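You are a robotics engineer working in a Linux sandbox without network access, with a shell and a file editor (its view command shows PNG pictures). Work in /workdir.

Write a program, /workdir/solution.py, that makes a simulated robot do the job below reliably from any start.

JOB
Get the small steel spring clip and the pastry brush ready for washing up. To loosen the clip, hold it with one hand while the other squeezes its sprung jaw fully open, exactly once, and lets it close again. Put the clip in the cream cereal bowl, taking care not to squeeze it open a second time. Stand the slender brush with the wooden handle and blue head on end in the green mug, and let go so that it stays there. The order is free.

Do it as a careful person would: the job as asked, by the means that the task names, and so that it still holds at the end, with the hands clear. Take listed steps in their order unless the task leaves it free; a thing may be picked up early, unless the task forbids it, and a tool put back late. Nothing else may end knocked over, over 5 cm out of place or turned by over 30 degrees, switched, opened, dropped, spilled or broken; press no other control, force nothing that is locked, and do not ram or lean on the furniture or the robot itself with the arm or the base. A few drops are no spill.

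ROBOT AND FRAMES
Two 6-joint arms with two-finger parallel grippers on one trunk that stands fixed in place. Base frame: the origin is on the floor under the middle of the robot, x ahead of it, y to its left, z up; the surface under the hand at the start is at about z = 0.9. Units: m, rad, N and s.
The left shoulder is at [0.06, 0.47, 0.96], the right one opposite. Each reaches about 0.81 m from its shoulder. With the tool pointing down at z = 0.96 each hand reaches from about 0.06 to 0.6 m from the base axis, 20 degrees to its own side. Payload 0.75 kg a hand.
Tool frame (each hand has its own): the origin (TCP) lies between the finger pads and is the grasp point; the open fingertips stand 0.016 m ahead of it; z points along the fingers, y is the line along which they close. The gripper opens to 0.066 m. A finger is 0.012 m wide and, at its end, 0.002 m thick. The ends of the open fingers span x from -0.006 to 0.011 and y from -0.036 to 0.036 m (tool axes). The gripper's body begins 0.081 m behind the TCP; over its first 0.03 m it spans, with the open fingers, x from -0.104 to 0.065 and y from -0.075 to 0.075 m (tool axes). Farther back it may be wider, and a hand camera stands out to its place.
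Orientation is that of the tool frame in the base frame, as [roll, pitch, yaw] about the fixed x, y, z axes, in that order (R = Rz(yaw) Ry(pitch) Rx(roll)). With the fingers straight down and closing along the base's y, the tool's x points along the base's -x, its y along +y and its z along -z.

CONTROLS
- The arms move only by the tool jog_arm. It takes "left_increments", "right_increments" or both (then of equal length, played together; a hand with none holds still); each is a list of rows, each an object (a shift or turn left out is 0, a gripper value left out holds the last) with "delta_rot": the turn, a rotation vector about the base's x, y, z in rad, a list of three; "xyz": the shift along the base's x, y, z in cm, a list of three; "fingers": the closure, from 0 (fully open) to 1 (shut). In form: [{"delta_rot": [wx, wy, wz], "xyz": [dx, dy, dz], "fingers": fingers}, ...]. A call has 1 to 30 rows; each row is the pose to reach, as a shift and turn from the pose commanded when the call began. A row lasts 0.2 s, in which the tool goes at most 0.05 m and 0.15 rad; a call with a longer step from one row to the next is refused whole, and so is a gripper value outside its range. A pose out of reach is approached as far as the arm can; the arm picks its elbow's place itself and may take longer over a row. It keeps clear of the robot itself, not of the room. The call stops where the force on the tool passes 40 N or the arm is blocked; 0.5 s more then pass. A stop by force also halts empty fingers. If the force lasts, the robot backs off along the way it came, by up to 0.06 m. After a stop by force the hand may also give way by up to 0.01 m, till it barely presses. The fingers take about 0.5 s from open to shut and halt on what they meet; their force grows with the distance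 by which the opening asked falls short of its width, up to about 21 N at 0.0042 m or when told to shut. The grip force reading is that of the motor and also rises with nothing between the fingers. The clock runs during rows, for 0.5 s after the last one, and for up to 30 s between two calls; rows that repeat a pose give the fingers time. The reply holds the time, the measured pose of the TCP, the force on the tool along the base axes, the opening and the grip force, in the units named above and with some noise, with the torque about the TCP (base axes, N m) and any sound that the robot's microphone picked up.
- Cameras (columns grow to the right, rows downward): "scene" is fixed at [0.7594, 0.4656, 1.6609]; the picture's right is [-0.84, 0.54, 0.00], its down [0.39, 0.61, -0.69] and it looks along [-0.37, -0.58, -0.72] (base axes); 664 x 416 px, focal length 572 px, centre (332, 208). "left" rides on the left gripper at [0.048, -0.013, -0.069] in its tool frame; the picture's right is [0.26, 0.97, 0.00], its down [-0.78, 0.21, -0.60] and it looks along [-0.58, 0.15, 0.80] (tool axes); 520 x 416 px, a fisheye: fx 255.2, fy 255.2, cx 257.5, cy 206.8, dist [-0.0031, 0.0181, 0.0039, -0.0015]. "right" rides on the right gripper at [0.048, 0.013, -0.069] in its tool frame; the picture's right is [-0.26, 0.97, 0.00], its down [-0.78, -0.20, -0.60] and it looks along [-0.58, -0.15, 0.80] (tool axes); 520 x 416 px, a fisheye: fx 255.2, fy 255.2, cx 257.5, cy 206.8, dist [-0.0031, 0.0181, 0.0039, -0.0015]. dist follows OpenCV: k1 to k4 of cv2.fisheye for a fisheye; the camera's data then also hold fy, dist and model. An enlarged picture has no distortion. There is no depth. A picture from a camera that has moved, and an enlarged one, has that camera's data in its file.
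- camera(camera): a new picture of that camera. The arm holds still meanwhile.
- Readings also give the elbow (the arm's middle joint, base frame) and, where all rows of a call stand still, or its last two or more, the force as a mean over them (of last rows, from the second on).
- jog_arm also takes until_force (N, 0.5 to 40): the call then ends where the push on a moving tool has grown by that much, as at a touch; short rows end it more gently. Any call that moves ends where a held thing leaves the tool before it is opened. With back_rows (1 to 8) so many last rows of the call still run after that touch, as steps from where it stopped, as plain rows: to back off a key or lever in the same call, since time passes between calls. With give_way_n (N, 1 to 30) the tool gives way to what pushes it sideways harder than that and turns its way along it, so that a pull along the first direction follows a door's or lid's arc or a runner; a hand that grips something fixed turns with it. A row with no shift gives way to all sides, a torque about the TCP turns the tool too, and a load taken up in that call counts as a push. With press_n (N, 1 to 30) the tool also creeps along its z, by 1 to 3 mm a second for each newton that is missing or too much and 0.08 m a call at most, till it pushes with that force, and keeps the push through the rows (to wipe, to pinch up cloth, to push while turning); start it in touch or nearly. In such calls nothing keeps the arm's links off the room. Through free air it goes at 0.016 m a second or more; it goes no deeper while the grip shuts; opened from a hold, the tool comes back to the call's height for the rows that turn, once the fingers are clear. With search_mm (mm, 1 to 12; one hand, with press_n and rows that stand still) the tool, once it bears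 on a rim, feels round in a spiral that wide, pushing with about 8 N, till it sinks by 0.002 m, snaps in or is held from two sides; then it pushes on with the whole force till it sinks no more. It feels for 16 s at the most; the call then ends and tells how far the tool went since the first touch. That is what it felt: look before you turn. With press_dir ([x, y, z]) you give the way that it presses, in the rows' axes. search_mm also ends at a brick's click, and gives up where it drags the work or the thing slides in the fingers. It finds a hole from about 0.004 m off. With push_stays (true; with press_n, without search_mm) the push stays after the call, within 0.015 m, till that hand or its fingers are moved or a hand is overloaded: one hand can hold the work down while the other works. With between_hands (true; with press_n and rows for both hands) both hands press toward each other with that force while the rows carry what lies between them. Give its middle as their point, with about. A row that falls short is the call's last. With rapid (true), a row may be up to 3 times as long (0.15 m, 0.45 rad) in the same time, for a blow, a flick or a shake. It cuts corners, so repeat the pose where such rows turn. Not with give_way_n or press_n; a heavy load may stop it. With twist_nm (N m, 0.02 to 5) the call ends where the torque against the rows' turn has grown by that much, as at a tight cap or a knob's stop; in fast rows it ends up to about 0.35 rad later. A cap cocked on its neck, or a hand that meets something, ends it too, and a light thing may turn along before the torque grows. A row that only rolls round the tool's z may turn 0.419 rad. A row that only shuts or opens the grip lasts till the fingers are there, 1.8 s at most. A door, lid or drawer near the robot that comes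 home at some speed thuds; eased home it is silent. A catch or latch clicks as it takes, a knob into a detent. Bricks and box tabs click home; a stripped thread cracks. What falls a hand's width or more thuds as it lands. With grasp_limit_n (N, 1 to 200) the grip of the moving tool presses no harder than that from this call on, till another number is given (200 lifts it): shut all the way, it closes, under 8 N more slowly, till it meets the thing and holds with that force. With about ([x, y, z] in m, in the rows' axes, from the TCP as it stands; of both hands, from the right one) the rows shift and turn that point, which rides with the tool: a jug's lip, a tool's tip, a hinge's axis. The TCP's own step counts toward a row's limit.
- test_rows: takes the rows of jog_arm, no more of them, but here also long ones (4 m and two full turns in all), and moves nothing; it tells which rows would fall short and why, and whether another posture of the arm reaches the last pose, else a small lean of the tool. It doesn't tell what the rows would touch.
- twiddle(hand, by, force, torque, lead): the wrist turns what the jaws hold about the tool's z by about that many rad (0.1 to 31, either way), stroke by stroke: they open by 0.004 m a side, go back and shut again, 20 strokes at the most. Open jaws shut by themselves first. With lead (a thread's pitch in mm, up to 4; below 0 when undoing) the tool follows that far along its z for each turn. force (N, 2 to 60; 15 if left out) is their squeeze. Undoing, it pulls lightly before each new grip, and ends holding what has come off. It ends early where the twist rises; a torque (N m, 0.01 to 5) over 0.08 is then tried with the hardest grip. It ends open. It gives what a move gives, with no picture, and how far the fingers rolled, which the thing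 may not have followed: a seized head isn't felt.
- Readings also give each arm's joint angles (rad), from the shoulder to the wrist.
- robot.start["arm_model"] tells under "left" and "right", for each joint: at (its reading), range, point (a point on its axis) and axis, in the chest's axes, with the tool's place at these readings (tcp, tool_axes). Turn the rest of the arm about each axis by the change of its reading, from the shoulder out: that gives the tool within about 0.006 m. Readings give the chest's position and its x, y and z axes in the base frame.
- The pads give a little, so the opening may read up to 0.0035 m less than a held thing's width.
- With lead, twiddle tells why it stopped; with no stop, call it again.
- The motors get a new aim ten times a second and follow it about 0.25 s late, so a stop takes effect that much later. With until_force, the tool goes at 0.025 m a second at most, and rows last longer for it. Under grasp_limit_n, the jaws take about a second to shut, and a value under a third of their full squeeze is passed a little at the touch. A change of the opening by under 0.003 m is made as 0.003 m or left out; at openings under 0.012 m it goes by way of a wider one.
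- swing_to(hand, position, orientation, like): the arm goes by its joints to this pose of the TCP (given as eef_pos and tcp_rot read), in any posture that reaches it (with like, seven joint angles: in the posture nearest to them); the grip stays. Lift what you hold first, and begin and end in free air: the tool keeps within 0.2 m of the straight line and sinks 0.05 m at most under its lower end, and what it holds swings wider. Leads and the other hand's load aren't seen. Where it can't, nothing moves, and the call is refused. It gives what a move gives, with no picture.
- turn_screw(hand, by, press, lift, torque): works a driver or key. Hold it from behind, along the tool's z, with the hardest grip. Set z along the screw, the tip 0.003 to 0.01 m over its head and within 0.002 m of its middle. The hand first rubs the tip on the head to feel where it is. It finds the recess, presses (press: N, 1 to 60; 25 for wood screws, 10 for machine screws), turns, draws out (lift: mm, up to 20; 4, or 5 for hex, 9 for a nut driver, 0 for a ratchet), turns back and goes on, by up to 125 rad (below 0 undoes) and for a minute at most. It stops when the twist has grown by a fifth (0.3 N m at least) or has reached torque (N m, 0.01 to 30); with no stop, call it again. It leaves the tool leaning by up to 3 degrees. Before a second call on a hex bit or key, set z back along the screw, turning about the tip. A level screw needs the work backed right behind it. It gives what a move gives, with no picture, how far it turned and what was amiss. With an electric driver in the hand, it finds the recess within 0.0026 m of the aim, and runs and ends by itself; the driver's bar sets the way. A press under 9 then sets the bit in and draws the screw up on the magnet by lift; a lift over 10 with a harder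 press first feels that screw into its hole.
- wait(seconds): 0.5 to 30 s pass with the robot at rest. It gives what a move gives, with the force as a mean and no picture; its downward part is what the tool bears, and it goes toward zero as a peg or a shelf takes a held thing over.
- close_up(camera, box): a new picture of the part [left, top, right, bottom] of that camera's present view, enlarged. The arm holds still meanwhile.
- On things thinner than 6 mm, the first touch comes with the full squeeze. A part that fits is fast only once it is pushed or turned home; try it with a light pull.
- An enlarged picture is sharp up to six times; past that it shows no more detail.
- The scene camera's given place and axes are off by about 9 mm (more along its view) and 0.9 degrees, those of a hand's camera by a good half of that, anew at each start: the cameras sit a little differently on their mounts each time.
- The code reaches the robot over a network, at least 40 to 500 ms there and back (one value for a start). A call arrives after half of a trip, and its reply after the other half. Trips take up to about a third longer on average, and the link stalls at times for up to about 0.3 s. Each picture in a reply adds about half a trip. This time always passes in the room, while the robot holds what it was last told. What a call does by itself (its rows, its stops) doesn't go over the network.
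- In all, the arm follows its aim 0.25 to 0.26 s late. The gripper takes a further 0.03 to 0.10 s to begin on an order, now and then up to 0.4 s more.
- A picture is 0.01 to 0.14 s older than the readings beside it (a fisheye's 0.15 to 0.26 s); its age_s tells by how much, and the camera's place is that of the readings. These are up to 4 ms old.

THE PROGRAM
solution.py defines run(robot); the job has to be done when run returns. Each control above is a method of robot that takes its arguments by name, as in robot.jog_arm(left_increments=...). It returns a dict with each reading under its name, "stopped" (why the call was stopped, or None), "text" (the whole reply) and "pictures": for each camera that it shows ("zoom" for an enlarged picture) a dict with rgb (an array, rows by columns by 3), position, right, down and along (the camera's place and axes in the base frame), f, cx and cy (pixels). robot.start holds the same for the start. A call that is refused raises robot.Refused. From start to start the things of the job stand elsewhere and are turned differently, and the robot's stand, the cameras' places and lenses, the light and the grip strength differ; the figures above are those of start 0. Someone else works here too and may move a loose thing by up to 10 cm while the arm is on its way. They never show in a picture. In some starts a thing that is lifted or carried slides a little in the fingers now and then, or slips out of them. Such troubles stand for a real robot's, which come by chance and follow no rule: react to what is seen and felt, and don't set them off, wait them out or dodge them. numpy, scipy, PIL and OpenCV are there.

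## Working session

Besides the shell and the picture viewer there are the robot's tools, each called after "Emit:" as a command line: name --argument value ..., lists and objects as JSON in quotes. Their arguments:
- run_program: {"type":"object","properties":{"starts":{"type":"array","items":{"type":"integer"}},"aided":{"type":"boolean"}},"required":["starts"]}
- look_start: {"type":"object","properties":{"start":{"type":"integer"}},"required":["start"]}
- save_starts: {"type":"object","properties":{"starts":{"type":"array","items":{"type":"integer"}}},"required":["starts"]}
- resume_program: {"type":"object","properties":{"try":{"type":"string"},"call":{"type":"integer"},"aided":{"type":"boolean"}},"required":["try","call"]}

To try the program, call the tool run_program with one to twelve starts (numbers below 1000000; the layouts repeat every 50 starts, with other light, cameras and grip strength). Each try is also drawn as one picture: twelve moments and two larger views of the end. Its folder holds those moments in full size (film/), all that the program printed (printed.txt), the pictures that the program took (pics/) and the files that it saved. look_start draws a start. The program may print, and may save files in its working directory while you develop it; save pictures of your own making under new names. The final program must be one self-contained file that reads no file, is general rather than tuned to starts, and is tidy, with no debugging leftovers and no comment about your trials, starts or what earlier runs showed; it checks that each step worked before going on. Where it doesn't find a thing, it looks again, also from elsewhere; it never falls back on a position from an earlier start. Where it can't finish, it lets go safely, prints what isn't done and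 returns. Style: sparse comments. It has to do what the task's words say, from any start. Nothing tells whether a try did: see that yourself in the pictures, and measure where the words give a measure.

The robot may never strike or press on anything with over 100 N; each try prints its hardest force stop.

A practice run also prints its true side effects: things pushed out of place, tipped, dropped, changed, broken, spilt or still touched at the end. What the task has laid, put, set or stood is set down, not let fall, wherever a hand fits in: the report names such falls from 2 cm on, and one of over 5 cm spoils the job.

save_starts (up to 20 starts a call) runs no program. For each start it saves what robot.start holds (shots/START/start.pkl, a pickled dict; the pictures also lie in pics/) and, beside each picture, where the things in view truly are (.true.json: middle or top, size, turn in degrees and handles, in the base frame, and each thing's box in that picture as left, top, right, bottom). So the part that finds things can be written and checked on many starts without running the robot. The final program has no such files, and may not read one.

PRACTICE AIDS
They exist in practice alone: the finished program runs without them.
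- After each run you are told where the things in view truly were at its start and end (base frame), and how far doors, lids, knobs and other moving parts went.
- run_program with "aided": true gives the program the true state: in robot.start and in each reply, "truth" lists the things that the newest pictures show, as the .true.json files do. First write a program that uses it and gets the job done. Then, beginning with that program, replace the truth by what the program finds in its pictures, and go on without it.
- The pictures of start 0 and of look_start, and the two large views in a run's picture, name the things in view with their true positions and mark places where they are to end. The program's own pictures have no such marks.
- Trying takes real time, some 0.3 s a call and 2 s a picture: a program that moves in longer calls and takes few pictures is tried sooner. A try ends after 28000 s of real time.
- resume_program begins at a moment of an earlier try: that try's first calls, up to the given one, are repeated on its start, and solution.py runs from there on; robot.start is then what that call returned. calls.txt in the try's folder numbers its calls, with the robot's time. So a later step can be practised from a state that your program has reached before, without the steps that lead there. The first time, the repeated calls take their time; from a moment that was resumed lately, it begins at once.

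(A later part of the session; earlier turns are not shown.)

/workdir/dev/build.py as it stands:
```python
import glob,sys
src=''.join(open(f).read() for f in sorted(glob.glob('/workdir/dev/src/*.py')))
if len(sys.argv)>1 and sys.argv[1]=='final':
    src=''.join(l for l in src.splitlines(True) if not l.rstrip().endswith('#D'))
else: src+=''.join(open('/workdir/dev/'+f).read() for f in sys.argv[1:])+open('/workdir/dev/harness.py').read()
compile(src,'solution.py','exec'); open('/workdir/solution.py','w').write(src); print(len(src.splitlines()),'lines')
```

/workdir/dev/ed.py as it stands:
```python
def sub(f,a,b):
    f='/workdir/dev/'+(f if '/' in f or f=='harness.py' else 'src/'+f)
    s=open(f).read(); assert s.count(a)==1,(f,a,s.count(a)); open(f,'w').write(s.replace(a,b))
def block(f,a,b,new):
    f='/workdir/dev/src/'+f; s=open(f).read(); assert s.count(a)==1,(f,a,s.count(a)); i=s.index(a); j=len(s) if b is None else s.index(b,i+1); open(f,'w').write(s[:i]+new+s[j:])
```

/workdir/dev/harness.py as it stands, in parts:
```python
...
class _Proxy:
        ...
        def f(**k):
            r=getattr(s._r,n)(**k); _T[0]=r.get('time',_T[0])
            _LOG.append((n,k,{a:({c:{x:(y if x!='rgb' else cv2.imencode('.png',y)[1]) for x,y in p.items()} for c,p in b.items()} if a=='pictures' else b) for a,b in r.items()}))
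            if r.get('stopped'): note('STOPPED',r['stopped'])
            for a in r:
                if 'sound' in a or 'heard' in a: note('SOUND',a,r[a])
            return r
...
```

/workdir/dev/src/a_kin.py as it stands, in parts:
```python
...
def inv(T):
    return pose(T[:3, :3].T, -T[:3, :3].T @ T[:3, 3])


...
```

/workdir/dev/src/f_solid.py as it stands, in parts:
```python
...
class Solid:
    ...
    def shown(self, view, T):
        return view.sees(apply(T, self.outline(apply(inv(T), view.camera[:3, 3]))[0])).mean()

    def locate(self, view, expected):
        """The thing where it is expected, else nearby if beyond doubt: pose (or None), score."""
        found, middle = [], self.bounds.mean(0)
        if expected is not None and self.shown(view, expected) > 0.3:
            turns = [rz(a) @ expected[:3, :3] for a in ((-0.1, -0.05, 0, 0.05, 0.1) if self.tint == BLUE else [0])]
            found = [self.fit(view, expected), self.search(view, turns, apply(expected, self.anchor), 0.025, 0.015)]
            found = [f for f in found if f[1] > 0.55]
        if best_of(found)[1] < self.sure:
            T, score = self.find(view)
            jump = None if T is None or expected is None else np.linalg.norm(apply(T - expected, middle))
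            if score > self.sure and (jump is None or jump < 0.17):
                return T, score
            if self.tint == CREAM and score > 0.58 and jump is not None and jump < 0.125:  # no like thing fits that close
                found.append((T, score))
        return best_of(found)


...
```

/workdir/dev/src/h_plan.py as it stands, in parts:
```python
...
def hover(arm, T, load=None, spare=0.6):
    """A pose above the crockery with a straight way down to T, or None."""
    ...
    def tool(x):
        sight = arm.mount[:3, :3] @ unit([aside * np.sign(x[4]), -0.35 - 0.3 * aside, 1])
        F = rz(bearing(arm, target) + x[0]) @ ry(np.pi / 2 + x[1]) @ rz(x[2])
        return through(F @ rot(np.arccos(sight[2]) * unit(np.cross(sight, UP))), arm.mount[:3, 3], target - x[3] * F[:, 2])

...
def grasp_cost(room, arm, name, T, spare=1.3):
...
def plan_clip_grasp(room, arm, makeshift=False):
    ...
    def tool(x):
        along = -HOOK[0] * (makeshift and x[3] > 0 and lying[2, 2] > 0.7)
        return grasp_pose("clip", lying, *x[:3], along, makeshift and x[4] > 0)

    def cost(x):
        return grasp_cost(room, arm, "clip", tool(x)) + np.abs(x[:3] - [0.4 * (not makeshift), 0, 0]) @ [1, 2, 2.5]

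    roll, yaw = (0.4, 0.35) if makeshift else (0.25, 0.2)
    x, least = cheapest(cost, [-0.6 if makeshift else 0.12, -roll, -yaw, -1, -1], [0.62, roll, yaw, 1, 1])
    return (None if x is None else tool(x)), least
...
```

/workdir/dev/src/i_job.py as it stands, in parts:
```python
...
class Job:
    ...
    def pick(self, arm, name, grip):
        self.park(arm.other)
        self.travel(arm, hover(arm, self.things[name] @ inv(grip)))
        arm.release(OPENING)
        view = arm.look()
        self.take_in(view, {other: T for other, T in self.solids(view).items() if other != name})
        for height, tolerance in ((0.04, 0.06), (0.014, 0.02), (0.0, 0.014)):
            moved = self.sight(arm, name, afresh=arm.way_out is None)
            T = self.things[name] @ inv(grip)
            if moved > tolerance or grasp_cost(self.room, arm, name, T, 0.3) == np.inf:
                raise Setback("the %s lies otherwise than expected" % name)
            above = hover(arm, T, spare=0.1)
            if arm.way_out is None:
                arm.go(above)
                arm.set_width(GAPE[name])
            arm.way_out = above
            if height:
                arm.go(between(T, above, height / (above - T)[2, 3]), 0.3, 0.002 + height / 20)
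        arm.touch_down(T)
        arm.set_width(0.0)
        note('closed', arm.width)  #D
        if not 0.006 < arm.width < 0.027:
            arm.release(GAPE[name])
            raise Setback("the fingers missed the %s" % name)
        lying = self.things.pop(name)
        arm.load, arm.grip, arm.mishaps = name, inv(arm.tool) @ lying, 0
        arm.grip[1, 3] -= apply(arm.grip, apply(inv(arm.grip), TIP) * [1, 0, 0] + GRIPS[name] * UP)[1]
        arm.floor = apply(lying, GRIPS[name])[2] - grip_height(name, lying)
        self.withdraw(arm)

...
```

View /workdir/dev/v.png

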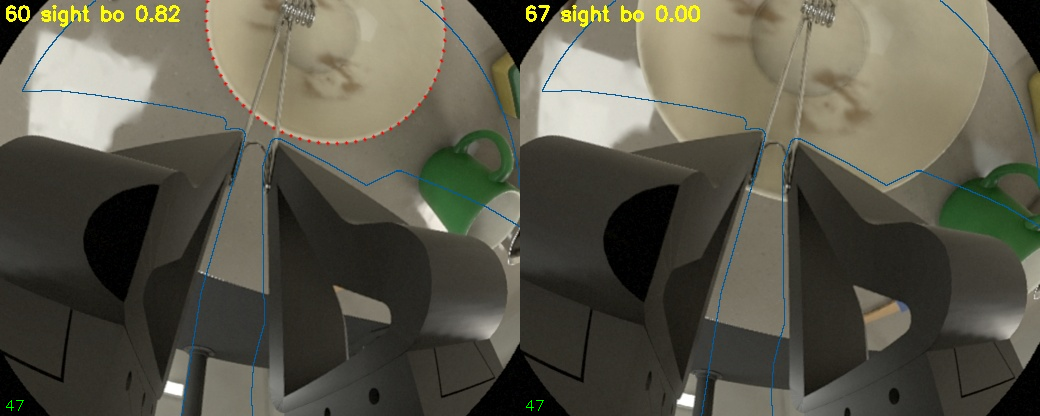

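```bash
cd /workdir/dev && export OMP_NUM_THREADS=1 OPENBLAS_NUM_THREADS=1; cat > t.py <<'E'
from ed import *
sub('f_solid.py','self.shown(view, expected) > 0.3:','self.shown(view, expected) > 0.2:')
sub('f_solid.py','found = [f for f in found if f[1] > 0.55]','found = [(T, score) for T, score in found if score > 0.28 + 0.27 * self.shown(view, T)]')
sub('h_plan.py','''        return grasp_cost(room, arm, "clip", tool(x)) + np.abs(x[:3] - [0.4 * (not makeshift), 0, 0]) @ [1, 2, 2.5]

    roll, yaw = (0.4, 0.35) if makeshift else (0.25, 0.2)
''','''        return grasp_cost(room, arm, "clip", tool(x), spare) + np.abs(x[:3] - [pitch, 0, 0]) @ [1, 2, 2.5]

    pitch, roll, yaw, spare = (0.0, 0.4, 0.35, 0.8) if makeshift else (0.4, 0.25, 0.2, 1.3)
''')
sub('i_job.py','hover(arm, self.things[name] @ inv(grip)))','hover(arm, self.things[name] @ inv(grip), spare=0.35))')
sub('i_job.py','grasp_cost(self.room, arm, name, T, 0.3)','grasp_cost(self.room, arm, name, T, 0.2)')
E
python t.py; python build.py
```

```text
1861 lines
```

Emit:
run_program --starts '[31,5,6,9,11,12,16,17,18,20,23,24]' --aided true

```text
start 31: the program ran to its end; ended at 302 s after 134 calls; force stops 0; side effects: wire hanging clip was let fall 3 cm into its place; picture: runs/014_start31/film.png
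truly, at the start (base frame, m): wire hanging clip middle [0.234, 0.146, 0.898], turned 127.0 degrees; clip jaw middle [0.25, 0.16, 0.921], turned to -20.0 degrees (shut -20.0, open 24.0); used cereal bowl middle [0.6, 0.127, 0.934], turned 178.0 degrees; oil brush middle [0.316, -0.175, 0.906], turned 178.0 degrees; used mug middle [0.525, -0.072, 0.947], turned -29.0 degrees; used teaspoon middle [0.56, 0.26, 0.907], turned -10.0 degrees; burnt milk pan middle [0.565, -0.35, 0.949], turned -82.0 degrees; cutlery unit drawer middle [0.498, 0.17, 0.777], slid to 0.0 (shut 0.0, open 0.565)
truly, at the end (base frame, m): wire hanging clip middle [0.608, 0.13, 0.924], turned 48.0 degrees; clip jaw middle [0.59, 0.106, 0.914], turned to -20.0 degrees (shut -20.0, open 24.0); used cereal bowl middle [0.6, 0.127, 0.934], turned 178.0 degrees; oil brush middle [0.532, -0.042, 0.998], turned -134.0 degrees; mug top [0.509, -0.063, 0.907], turned -29.0 degrees; dial middle [0.565, -0.56, 0.948], turned to 0.0 degrees (shut 0.0, open 355.0); burnt milk pan middle [0.565, -0.35, 0.949], turned -82.0 degrees; kitchen timer middle [0.565, -0.56, 0.917], turned -90.0 degrees; used teaspoon middle [0.56, 0.26, 0.907], turned -10.0 degrees
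truly, parts that move: clip jaw turns from -20 (shut) to 24 (open) degrees: -20 at the start, -20 to 24 on the way, -20 at the end; cutlery unit drawer slides from 0 (shut) to 565 (open) mm: 0 at the start, 0 to 0 on the way, 0 at the end; dial turns from 0 (shut) to 355 (open) degrees: 0 at the start, 0 to 0 on the way, 0 at the end
Setback: the clip has slid in the fingers.
Setback: the clip has slid in the fingers.
Setback: the clip has slid in the fingers.
Done.

start 5: the program ran to its end; ended at 248 s after 115 calls; force stops 0; side effects: none; picture: runs/014_start5/film.png
truly, at the start (base frame, m): wire hanging clip middle [0.406, 0.227, 0.906], turned -86.0 degrees; clip jaw middle [0.382, 0.225, 0.925], turned to -20.0 degrees (shut -20.0, open 24.0); used cereal bowl middle [0.607, 0.177, 0.934], turned -2.0 degrees; oil brush middle [0.382, 0.01, 0.906], turned -78.0 degrees; mug top [0.515, -0.008, 0.907], turned 175.0 degrees; dial middle [0.565, -0.51, 0.948], turned to 0.0 degrees (shut 0.0, open 355.0); kitchen timer middle [0.565, -0.51, 0.917], turned -90.0 degrees; used teaspoon middle [0.56, 0.31, 0.907], turned -10.0 degrees; burnt milk pan middle [0.565, -0.3, 0.949], turned -82.0 degrees; kettle lid middle [0.644, -0.697, 1.115], turned to -0.0 degrees (shut 0.0, open 82.0); used mug middle [0.497, -0.007, 0.947], turned 175.0 degrees; cutlery unit drawer middle [0.498, 0.22, 0.777], slid to 0.0 (shut 0.0, open 0.565)
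truly, at the end (base frame, m): wire hanging clip middle [0.614, 0.185, 0.919], turned -19.0 degrees; clip jaw middle [0.606, 0.16, 0.935], turned to -20.0 degrees (shut -20.0, open 24.0); used cereal bowl middle [0.607, 0.177, 0.934], turned -2.0 degrees; oil brush middle [0.547, -0.02, 1.005], turned 160.0 degrees; mug top [0.515, -0.008, 0.907], turned 176.0 degrees; dial middle [0.565, -0.51, 0.948], turned to 0.0 degrees (shut 0.0, open 355.0); kitchen timer middle [0.565, -0.51, 0.917], turned -90.0 degrees; burnt milk pan middle [0.565, -0.3, 0.949], turned -82.0 degrees; used teaspoon middle [0.56, 0.31, 0.907], turned -10.0 degrees; kettle lid middle [0.644, -0.697, 1.115], turned to -0.0 degrees (shut 0.0, open 82.0)
truly, parts that move: clip jaw turns from -20 (shut) to 24 (open) degrees: -20 at the start, -20 to 24 on the way, -20 at the end; dial turns from 0 (shut) to 355 (open) degrees: 0 at the start, 0 to 0 on the way, 0 at the end; kettle lid turns from 0 (shut) to 82 (open) degrees: -0 at the start, -0 to -0 on the way, -0 at the end; cutlery unit drawer slides from 0 (shut) to 565 (open) mm: 0 at the start, 0 to 0 on the way, 0 at the end
Done.

start 6: the program ran to its end; ended at 288 s after 117 calls; force stops 0; side effects: none; picture: runs/014_start6/film.png
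truly, at the start (base frame, m): wire hanging clip middle [0.473, 0.124, 0.906], turned -78.0 degrees; clip jaw middle [0.449, 0.118, 0.925], turned to -20.0 degrees (shut -20.0, open 24.0); used cereal bowl middle [0.581, 0.044, 0.934], turned 61.0 degrees; oil brush middle [0.356, -0.25, 0.906], turned 160.0 degrees; mug top [0.541, -0.192, 0.907], turned 110.0 degrees; used mug middle [0.535, -0.175, 0.947], turned 110.0 degrees; burnt milk pan middle [0.565, -0.4, 0.949], turned -82.0 degrees
truly, at the end (base frame, m): wire hanging clip middle [0.65, 0.038, 0.924], turned 139.0 degrees; clip jaw middle [0.624, 0.052, 0.915], turned to -20.0 degrees (shut -20.0, open 24.0); used cereal bowl middle [0.64, 0.041, 0.934], turned 59.0 degrees; oil brush middle [0.575, -0.193, 1.007], turned 180.0 degrees; mug top [0.541, -0.192, 0.907], turned 110.0 degrees; burnt milk pan middle [0.565, -0.4, 0.949], turned -82.0 degrees; dial middle [0.565, -0.61, 0.948], turned to 0.0 degrees (shut 0.0, open 355.0); kitchen timer middle [0.565, -0.61, 0.917], turned -90.0 degrees; used mug middle [0.535, -0.175, 0.947], turned 110.0 degrees
truly, parts that move: clip jaw turns from -20 (shut) to 24 (open) degrees: -20 at the start, -20 to 24 on the way, -20 at the end; dial turns from 0 (shut) to 355 (open) degrees: 0 at the start, 0 to 0 on the way, 0 at the end; cutlery unit drawer slides from 0 (shut) to 565 (open) mm: 0 at the start, 0 to 0 on the way, 0 at the end
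Done.

start 9: the program ran to its end; ended at 272 s after 141 calls; force stops 0; side effects: none; picture: runs/014_start9/film.png
truly, at the start (base frame, m): wire hanging clip middle [0.249, 0.194, 0.906], turned -15.0 degrees; clip jaw middle [0.244, 0.17, 0.925], turned to -20.0 degrees (shut -20.0, open 24.0); used cereal bowl middle [0.656, 0.118, 0.934], turned 91.0 degrees; oil brush middle [0.305, -0.186, 0.906], turned -129.0 degrees; used mug middle [0.47, -0.079, 0.947], turned -174.0 degrees; burnt milk pan middle [0.565, -0.35, 0.949], turned -82.0 degrees; used teaspoon middle [0.56, 0.26, 0.907], turned -10.0 degrees; cutlery unit drawer middle [0.498, 0.17, 0.777], slid to 0.0 (shut 0.0, open 0.565)
truly, at the end (base frame, m): wire hanging clip middle [0.675, 0.126, 0.928], turned -169.0 degrees; clip jaw middle [0.648, 0.116, 0.915], turned to -20.0 degrees (shut -20.0, open 24.0); used cereal bowl middle [0.657, 0.118, 0.934], turned 92.0 degrees; oil brush middle [0.521, -0.072, 1.003], turned -168.0 degrees; mug top [0.488, -0.077, 0.907], turned -174.0 degrees; dial middle [0.565, -0.56, 0.948], turned to 0.0 degrees (shut 0.0, open 355.0); burnt milk pan middle [0.565, -0.35, 0.949], turned -82.0 degrees; kitchen timer middle [0.565, -0.56, 0.917], turned -90.0 degrees
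truly, parts that move: clip jaw turns from -20 (shut) to 24 (open) degrees: -20 at the start, -20 to 24 on the way, -20 at the end; cutlery unit drawer slides from 0 (shut) to 565 (open) mm: 0 at the start, 0 to 0 on the way, 0 at the end; dial turns from 0 (shut) to 355 (open) degrees: 0 at the start, 0 to 0 on the way, 0 at the end
Done.

start 11: the program ran to its end; ended at 257 s after 125 calls; force stops 0; side effects: none; picture: runs/014_start11/film.png
truly, at the start (base frame, m): wire hanging clip middle [0.385, 0.158, 0.906], turned -134.0 degrees; clip jaw middle [0.367, 0.174, 0.925], turned to -20.0 degrees (shut -20.0, open 24.0); used cereal bowl middle [0.548, 0.152, 0.934], turned -55.0 degrees; oil brush middle [0.298, -0.134, 0.906], turned -176.0 degrees; mug top [0.487, -0.023, 0.907], turned -42.0 degrees; dial middle [0.565, -0.51, 0.948], turned to 0.0 degrees (shut 0.0, open 355.0); kitchen timer middle [0.565, -0.51, 0.917], turned -90.0 degrees; used mug middle [0.5, -0.035, 0.947], turned -42.0 degrees; used teaspoon middle [0.56, 0.31, 0.907], turned -10.0 degrees; burnt milk pan middle [0.565, -0.3, 0.949], turned -82.0 degrees; kettle lid middle [0.644, -0.697, 1.115], turned to -0.0 degrees (shut 0.0, open 82.0); cutlery unit drawer middle [0.498, 0.22, 0.777], slid to 0.0 (shut 0.0, open 0.565)
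truly, at the end (base frame, m): wire hanging clip middle [0.546, 0.14, 0.92], turned 162.0 degrees; clip jaw middle [0.553, 0.166, 0.935], turned to -20.0 degrees (shut -20.0, open 24.0); used cereal bowl middle [0.548, 0.152, 0.934], turned -55.0 degrees; oil brush middle [0.518, -0.009, 1.006], turned -156.0 degrees; mug top [0.487, -0.023, 0.907], turned -42.0 degrees; dial middle [0.565, -0.51, 0.948], turned to 0.0 degrees (shut 0.0, open 355.0); kitchen timer middle [0.565, -0.51, 0.917], turned -90.0 degrees; burnt milk pan middle [0.565, -0.3, 0.949], turned -82.0 degrees; used teaspoon middle [0.56, 0.31, 0.907], turned -10.0 degrees; kettle lid middle [0.644, -0.697, 1.115], turned to -0.0 degrees (shut 0.0, open 82.0)
truly, parts that move: clip jaw turns from -20 (shut) to 24 (open) degrees: -20 at the start, -20 to 24 on the way, -20 at the end; dial turns from 0 (shut) to 355 (open) degrees: 0 at the start, 0 to 0 on the way, 0 at the end; kettle lid turns from 0 (shut) to 82 (open) degrees: -0 at the start, -0 to -0 on the way, -0 at the end; cutlery unit drawer slides from 0 (shut) to 565 (open) mm: 0 at the start, 0 to 0 on the way, 0 at the end
Setback: the clip has slid in the fingers.
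Done.

start 12: the program ran to its end; ended at 272 s after 119 calls; force stops 0; side effects: none; picture: runs/014_start12/film.png
truly, at the start (base frame, m): wire hanging clip middle [0.478, 0.194, 0.906], turned 17.0 degrees; clip jaw middle [0.486, 0.171, 0.925], turned to -20.0 degrees (shut -20.0, open 24.0); used cereal bowl middle [0.656, 0.094, 0.934], turned 23.0 degrees; oil brush middle [0.34, -0.101, 0.906], turned -52.0 degrees; used mug middle [0.516, -0.064, 0.947], turned 10.0 degrees; burnt milk pan middle [0.565, -0.35, 0.949], turned -82.0 degrees; used teaspoon middle [0.56, 0.26, 0.907], turned -10.0 degrees; cutlery unit drawer middle [0.498, 0.17, 0.777], slid to 0.0 (shut 0.0, open 0.565)
truly, at the end (base frame, m): wire hanging clip middle [0.666, 0.097, 0.923], turned 171.0 degrees; clip jaw middle [0.636, 0.095, 0.915], turned to -20.0 degrees (shut -20.0, open 24.0); used cereal bowl middle [0.656, 0.094, 0.934], turned 23.0 degrees; oil brush middle [0.518, -0.04, 1.004], turned -131.0 degrees; mug top [0.498, -0.067, 0.907], turned 10.0 degrees; dial middle [0.565, -0.56, 0.948], turned to 0.0 degrees (shut 0.0, open 355.0); kitchen timer middle [0.565, -0.56, 0.917], turned -90.0 degrees; burnt milk pan middle [0.565, -0.35, 0.949], turned -82.0 degrees
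truly, parts that move: clip jaw turns from -20 (shut) to 24 (open) degrees: -20 at the start, -20 to 24 on the way, -20 at the end; cutlery unit drawer slides from 0 (shut) to 565 (open) mm: 0 at the start, 0 to 0 on the way, 0 at the end; dial turns from 0 (shut) to 355 (open) degrees: 0 at the start, 0 to 0 on the way, 0 at the end
Done.

start 16: the program ran to its end; ended at 258 s after 123 calls; force stops 0; side effects: none; picture: runs/014_start16/film.png
truly, at the start (base frame, m): wire hanging clip middle [0.402, 0.089, 0.906], turned 138.0 degrees; clip jaw middle [0.418, 0.108, 0.925], turned to -20.0 degrees (shut -20.0, open 24.0); used cereal bowl middle [0.691, 0.106, 0.934], turned 84.0 degrees; oil brush middle [0.298, -0.096, 0.906], turned 100.0 degrees; mug top [0.491, -0.069, 0.907], turned 165.0 degrees; used mug middle [0.474, -0.064, 0.947], turned 165.0 degrees; burnt milk pan middle [0.565, -0.3, 0.949], turned -82.0 degrees; used teaspoon middle [0.56, 0.31, 0.907], turned -10.0 degrees
truly, at the end (base frame, m): wire hanging clip middle [0.694, 0.107, 0.941], turned -37.0 degrees; clip jaw middle [0.692, 0.11, 0.91], turned to -20.0 degrees (shut -20.0, open 24.0); used cereal bowl middle [0.691, 0.106, 0.934], turned 84.0 degrees; oil brush middle [0.517, -0.048, 1.005], turned -141.0 degrees; mug top [0.491, -0.069, 0.907], turned 165.0 degrees; dial middle [0.565, -0.51, 0.948], turned to 0.0 degrees (shut 0.0, open 355.0); kitchen timer middle [0.565, -0.51, 0.917], turned -90.0 degrees; burnt milk pan middle [0.565, -0.3, 0.949], turned -82.0 degrees; used teaspoon middle [0.56, 0.31, 0.907], turned -10.0 degrees; kettle lid middle [0.644, -0.697, 1.115], turned to -0.0 degrees (shut 0.0, open 82.0)
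truly, parts that move: clip jaw turns from -20 (shut) to 24 (open) degrees: -20 at the start, -20 to 24 on the way, -20 at the end; dial turns from 0 (shut) to 355 (open) degrees: 0 at the start, 0 to 0 on the way, 0 at the end; kettle lid turns from 0 (shut) to 82 (open) degrees: -0 at the start, -0 to -0 on the way, -0 at the end; cutlery unit drawer slides from 0 (shut) to 565 (open) mm: 0 at the start, 0 to 0 on the way, 0 at the end
Setback: the clip has slid in the fingers.
Done.

start 17: the program ran to its end; ended at 258 s after 129 calls; force stops 0; side effects: none; picture: runs/014_start17/film.png
truly, at the start (base frame, m): wire hanging clip middle [0.35, 0.19, 0.906], turned -57.0 degrees; clip jaw middle [0.33, 0.176, 0.925], turned to -20.0 degrees (shut -20.0, open 24.0); used cereal bowl middle [0.521, 0.078, 0.934], turned 6.0 degrees; oil brush middle [0.283, -0.079, 0.906], turned 60.0 degrees; used mug middle [0.525, -0.103, 0.947], turned 83.0 degrees; burnt milk pan middle [0.565, -0.35, 0.949], turned -82.0 degrees; used teaspoon middle [0.56, 0.26, 0.907], turned -10.0 degrees
truly, at the end (base frame, m): wire hanging clip middle [0.514, 0.07, 0.919], turned 126.0 degrees; clip jaw middle [0.535, 0.086, 0.935], turned to -20.0 degrees (shut -20.0, open 24.0); used cereal bowl middle [0.521, 0.078, 0.934], turned 6.0 degrees; oil brush middle [0.553, -0.107, 1.004], turned -154.0 degrees; mug top [0.523, -0.121, 0.907], turned 83.0 degrees; dial middle [0.565, -0.56, 0.948], turned to 0.0 degrees (shut 0.0, open 355.0); burnt milk pan middle [0.565, -0.35, 0.949], turned -82.0 degrees; kitchen timer middle [0.565, -0.56, 0.917], turned -90.0 degrees
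truly, parts that move: clip jaw turns from -20 (shut) to 24 (open) degrees: -20 at the start, -20 to 24 on the way, -20 at the end; dial turns from 0 (shut) to 355 (open) degrees: 0 at the start, 0 to 0 on the way, 0 at the end; cutlery unit drawer slides from 0 (shut) to 565 (open) mm: 0 at the start, 0 to 0 on the way, 0 at the end
Setback: the brush lies otherwise than expected.
Setback: the left hand does not see the brush.
Done.

start 18: the program ran to its end; ended at 291 s after 132 calls; force stops 0; side effects: none; picture: runs/014_start18/film.png
truly, at the start (base frame, m): wire hanging clip middle [0.421, 0.044, 0.906], turned 99.0 degrees; clip jaw middle [0.445, 0.048, 0.925], turned to -20.0 degrees (shut -20.0, open 24.0); used cereal bowl middle [0.579, 0.106, 0.934], turned -22.0 degrees; oil brush middle [0.326, -0.035, 0.906], turned -113.0 degrees; used mug middle [0.479, -0.132, 0.947], turned -172.0 degrees; burnt milk pan middle [0.565, -0.35, 0.949], turned -82.0 degrees; used teaspoon middle [0.56, 0.26, 0.907], turned -10.0 degrees
truly, at the end (base frame, m): wire hanging clip middle [0.573, 0.099, 0.924], turned -113.0 degrees; clip jaw middle [0.582, 0.127, 0.914], turned to -20.0 degrees (shut -20.0, open 24.0); used cereal bowl middle [0.579, 0.106, 0.934], turned -23.0 degrees; oil brush middle [0.509, -0.097, 1.004], turned -111.0 degrees; mug top [0.497, -0.129, 0.907], turned -172.0 degrees; dial middle [0.565, -0.56, 0.948], turned to 0.0 degrees (shut 0.0, open 355.0); burnt milk pan middle [0.565, -0.35, 0.949], turned -82.0 degrees; kitchen timer middle [0.565, -0.56, 0.917], turned -90.0 degrees; used mug middle [0.479, -0.132, 0.947], turned -172.0 degrees
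truly, parts that move: clip jaw turns from -20 (shut) to 24 (open) degrees: -20 at the start, -20 to 24 on the way, -20 at the end; dial turns from 0 (shut) to 355 (open) degrees: 0 at the start, 0 to 0 on the way, 0 at the end; cutlery unit drawer slides from 0 (shut) to 565 (open) mm: 0 at the start, 0 to 0 on the way, 0 at the end
Done.

start 20: the program ran to its end; ended at 286 s after 133 calls; force stops 0; side effects: none; picture: runs/014_start20/film.png
truly, at the start (base frame, m): wire hanging clip middle [0.516, 0.224, 0.906], turned 124.0 degrees; clip jaw middle [0.536, 0.239, 0.925], turned to -20.0 degrees (shut -20.0, open 24.0); used cereal bowl middle [0.663, 0.167, 0.934], turned 169.0 degrees; oil brush middle [0.398, 0.031, 0.906], turned -16.0 degrees; mug top [0.489, -0.08, 0.907], turned 0.0 degrees; dial middle [0.565, -0.51, 0.948], turned to 0.0 degrees (shut 0.0, open 355.0); kitchen timer middle [0.565, -0.51, 0.917], turned -90.0 degrees; used teaspoon middle [0.56, 0.31, 0.907], turned -10.0 degrees; burnt milk pan middle [0.565, -0.3, 0.949], turned -82.0 degrees; kettle lid middle [0.644, -0.697, 1.115], turned to -0.0 degrees (shut 0.0, open 82.0); used mug middle [0.507, -0.08, 0.947], turned 0.0 degrees; cutlery unit drawer middle [0.498, 0.22, 0.777], slid to 0.0 (shut 0.0, open 0.565)
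truly, at the end (base frame, m): wire hanging clip middle [0.666, 0.163, 0.941], turned -50.0 degrees; clip jaw middle [0.665, 0.167, 0.91], turned to -20.0 degrees (shut -20.0, open 24.0); used cereal bowl middle [0.663, 0.167, 0.934], turned 168.0 degrees; oil brush middle [0.499, -0.112, 1.002], turned 109.0 degrees; mug top [0.489, -0.08, 0.907], turned 0.0 degrees; dial middle [0.565, -0.51, 0.948], turned to 0.0 degrees (shut 0.0, open 355.0); kitchen timer middle [0.565, -0.51, 0.917], turned -90.0 degrees; burnt milk pan middle [0.565, -0.3, 0.949], turned -82.0 degrees; used teaspoon middle [0.56, 0.31, 0.907], turned -10.0 degrees; kettle lid middle [0.644, -0.697, 1.115], turned to -0.0 degrees (shut 0.0, open 82.0)
truly, parts that move: clip jaw turns from -20 (shut) to 24 (open) degrees: -20 at the start, -20 to 24 on the way, -20 at the end; dial turns from 0 (shut) to 355 (open) degrees: 0 at the start, 0 to 0 on the way, 0 at the end; kettle lid turns from 0 (shut) to 82 (open) degrees: -0 at the start, -0 to -0 on the way, -0 at the end; cutlery unit drawer slides from 0 (shut) to 565 (open) mm: 0 at the start, 0 to 0 on the way, 0 at the end
Setback: the brush lies otherwise than expected.
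Done.

start 23: the program ran to its end; ended at 322 s after 141 calls; force stops 0; side effects: none; picture: runs/014_start23/film.png
truly, at the start (base frame, m): wire hanging clip middle [0.418, 0.158, 0.906], turned 38.0 degrees; clip jaw middle [0.434, 0.139, 0.925], turned to -20.0 degrees (shut -20.0, open 24.0); used cereal bowl middle [0.625, 0.027, 0.934], turned 105.0 degrees; oil brush middle [0.343, -0.126, 0.906], turned 135.0 degrees; used mug middle [0.535, -0.175, 0.947], turned 110.0 degrees; used teaspoon middle [0.56, 0.21, 0.907], turned -10.0 degrees; burnt milk pan middle [0.565, -0.4, 0.949], turned -82.0 degrees; cutlery unit drawer middle [0.498, 0.12, 0.777], slid to 0.0 (shut 0.0, open 0.565)
truly, at the end (base frame, m): wire hanging clip middle [0.63, 0.005, 0.929], turned -80.0 degrees; clip jaw middle [0.624, 0.031, 0.914], turned to -20.0 degrees (shut -20.0, open 24.0); used cereal bowl middle [0.624, 0.027, 0.934], turned 104.0 degrees; oil brush middle [0.574, -0.185, 1.005], turned -171.0 degrees; burnt milk pan middle [0.565, -0.4, 0.949], turned -82.0 degrees; dial middle [0.565, -0.61, 0.948], turned to 0.0 degrees (shut 0.0, open 355.0); kitchen timer middle [0.565, -0.61, 0.917], turned -90.0 degrees; used mug middle [0.535, -0.175, 0.947], turned 110.0 degrees
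truly, parts that move: clip jaw turns from -20 (shut) to 24 (open) degrees: -20 at the start, -20 to 24 on the way, -20 at the end; cutlery unit drawer slides from 0 (shut) to 565 (open) mm: 0 at the start, 0 to 0 on the way, 0 at the end; dial turns from 0 (shut) to 355 (open) degrees: 0 at the start, 0 to 0 on the way, 0 at the end
Setback: the clip has slid in the fingers.
Setback: the brush has left the right hand.
Done.

start 24: the program ran to its end; ended at 243 s after 118 calls; force stops 0; side effects: none; picture: runs/014_start24/film.png
truly, at the start (base frame, m): wire hanging clip middle [0.322, 0.201, 0.906], turned 123.0 degrees; clip jaw middle [0.342, 0.215, 0.925], turned to -20.0 degrees (shut -20.0, open 24.0); used cereal bowl middle [0.55, 0.115, 0.934], turned 72.0 degrees; oil brush middle [0.321, -0.083, 0.906], turned 71.0 degrees; mug top [0.507, -0.103, 0.907], turned 69.0 degrees; dial middle [0.565, -0.56, 0.948], turned to 0.0 degrees (shut 0.0, open 355.0); kitchen timer middle [0.565, -0.56, 0.917], turned -90.0 degrees; burnt milk pan middle [0.565, -0.35, 0.949], turned -82.0 degrees; used teaspoon middle [0.56, 0.26, 0.907], turned -10.0 degrees; cutlery unit drawer middle [0.498, 0.17, 0.777], slid to 0.0 (shut 0.0, open 0.565); kettle lid middle [0.644, -0.747, 1.115], turned to -0.0 degrees (shut 0.0, open 82.0); used mug middle [0.513, -0.086, 0.947], turned 69.0 degrees
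truly, at the end (base frame, m): wire hanging clip middle [0.541, 0.116, 0.919], turned 90.0 degrees; clip jaw middle [0.567, 0.117, 0.935], turned to -20.0 degrees (shut -20.0, open 24.0); used cereal bowl middle [0.55, 0.115, 0.934], turned 72.0 degrees; oil brush middle [0.524, -0.075, 1.002], turned -119.0 degrees; mug top [0.507, -0.103, 0.907], turned 69.0 degrees; dial middle [0.565, -0.56, 0.948], turned to 0.0 degrees (shut 0.0, open 355.0); burnt milk pan middle [0.565, -0.35, 0.949], turned -82.0 degrees; kitchen timer middle [0.565, -0.56, 0.917], turned -90.0 degrees
truly, parts that move: clip jaw turns from -20 (shut) to 24 (open) degrees: -20 at the start, -20 to 24 on the way, -20 at the end; dial turns from 0 (shut) to 355 (open) degrees: 0 at the start, 0 to 0 on the way, 0 at the end; cutlery unit drawer slides from 0 (shut) to 565 (open) mm: 0 at the start, 0 to 0 on the way, 0 at the end; kettle lid turns from 0 (shut) to 82 (open) degrees: -0 at the start, -0 to -0 on the way, -0 at the end
Done.
```

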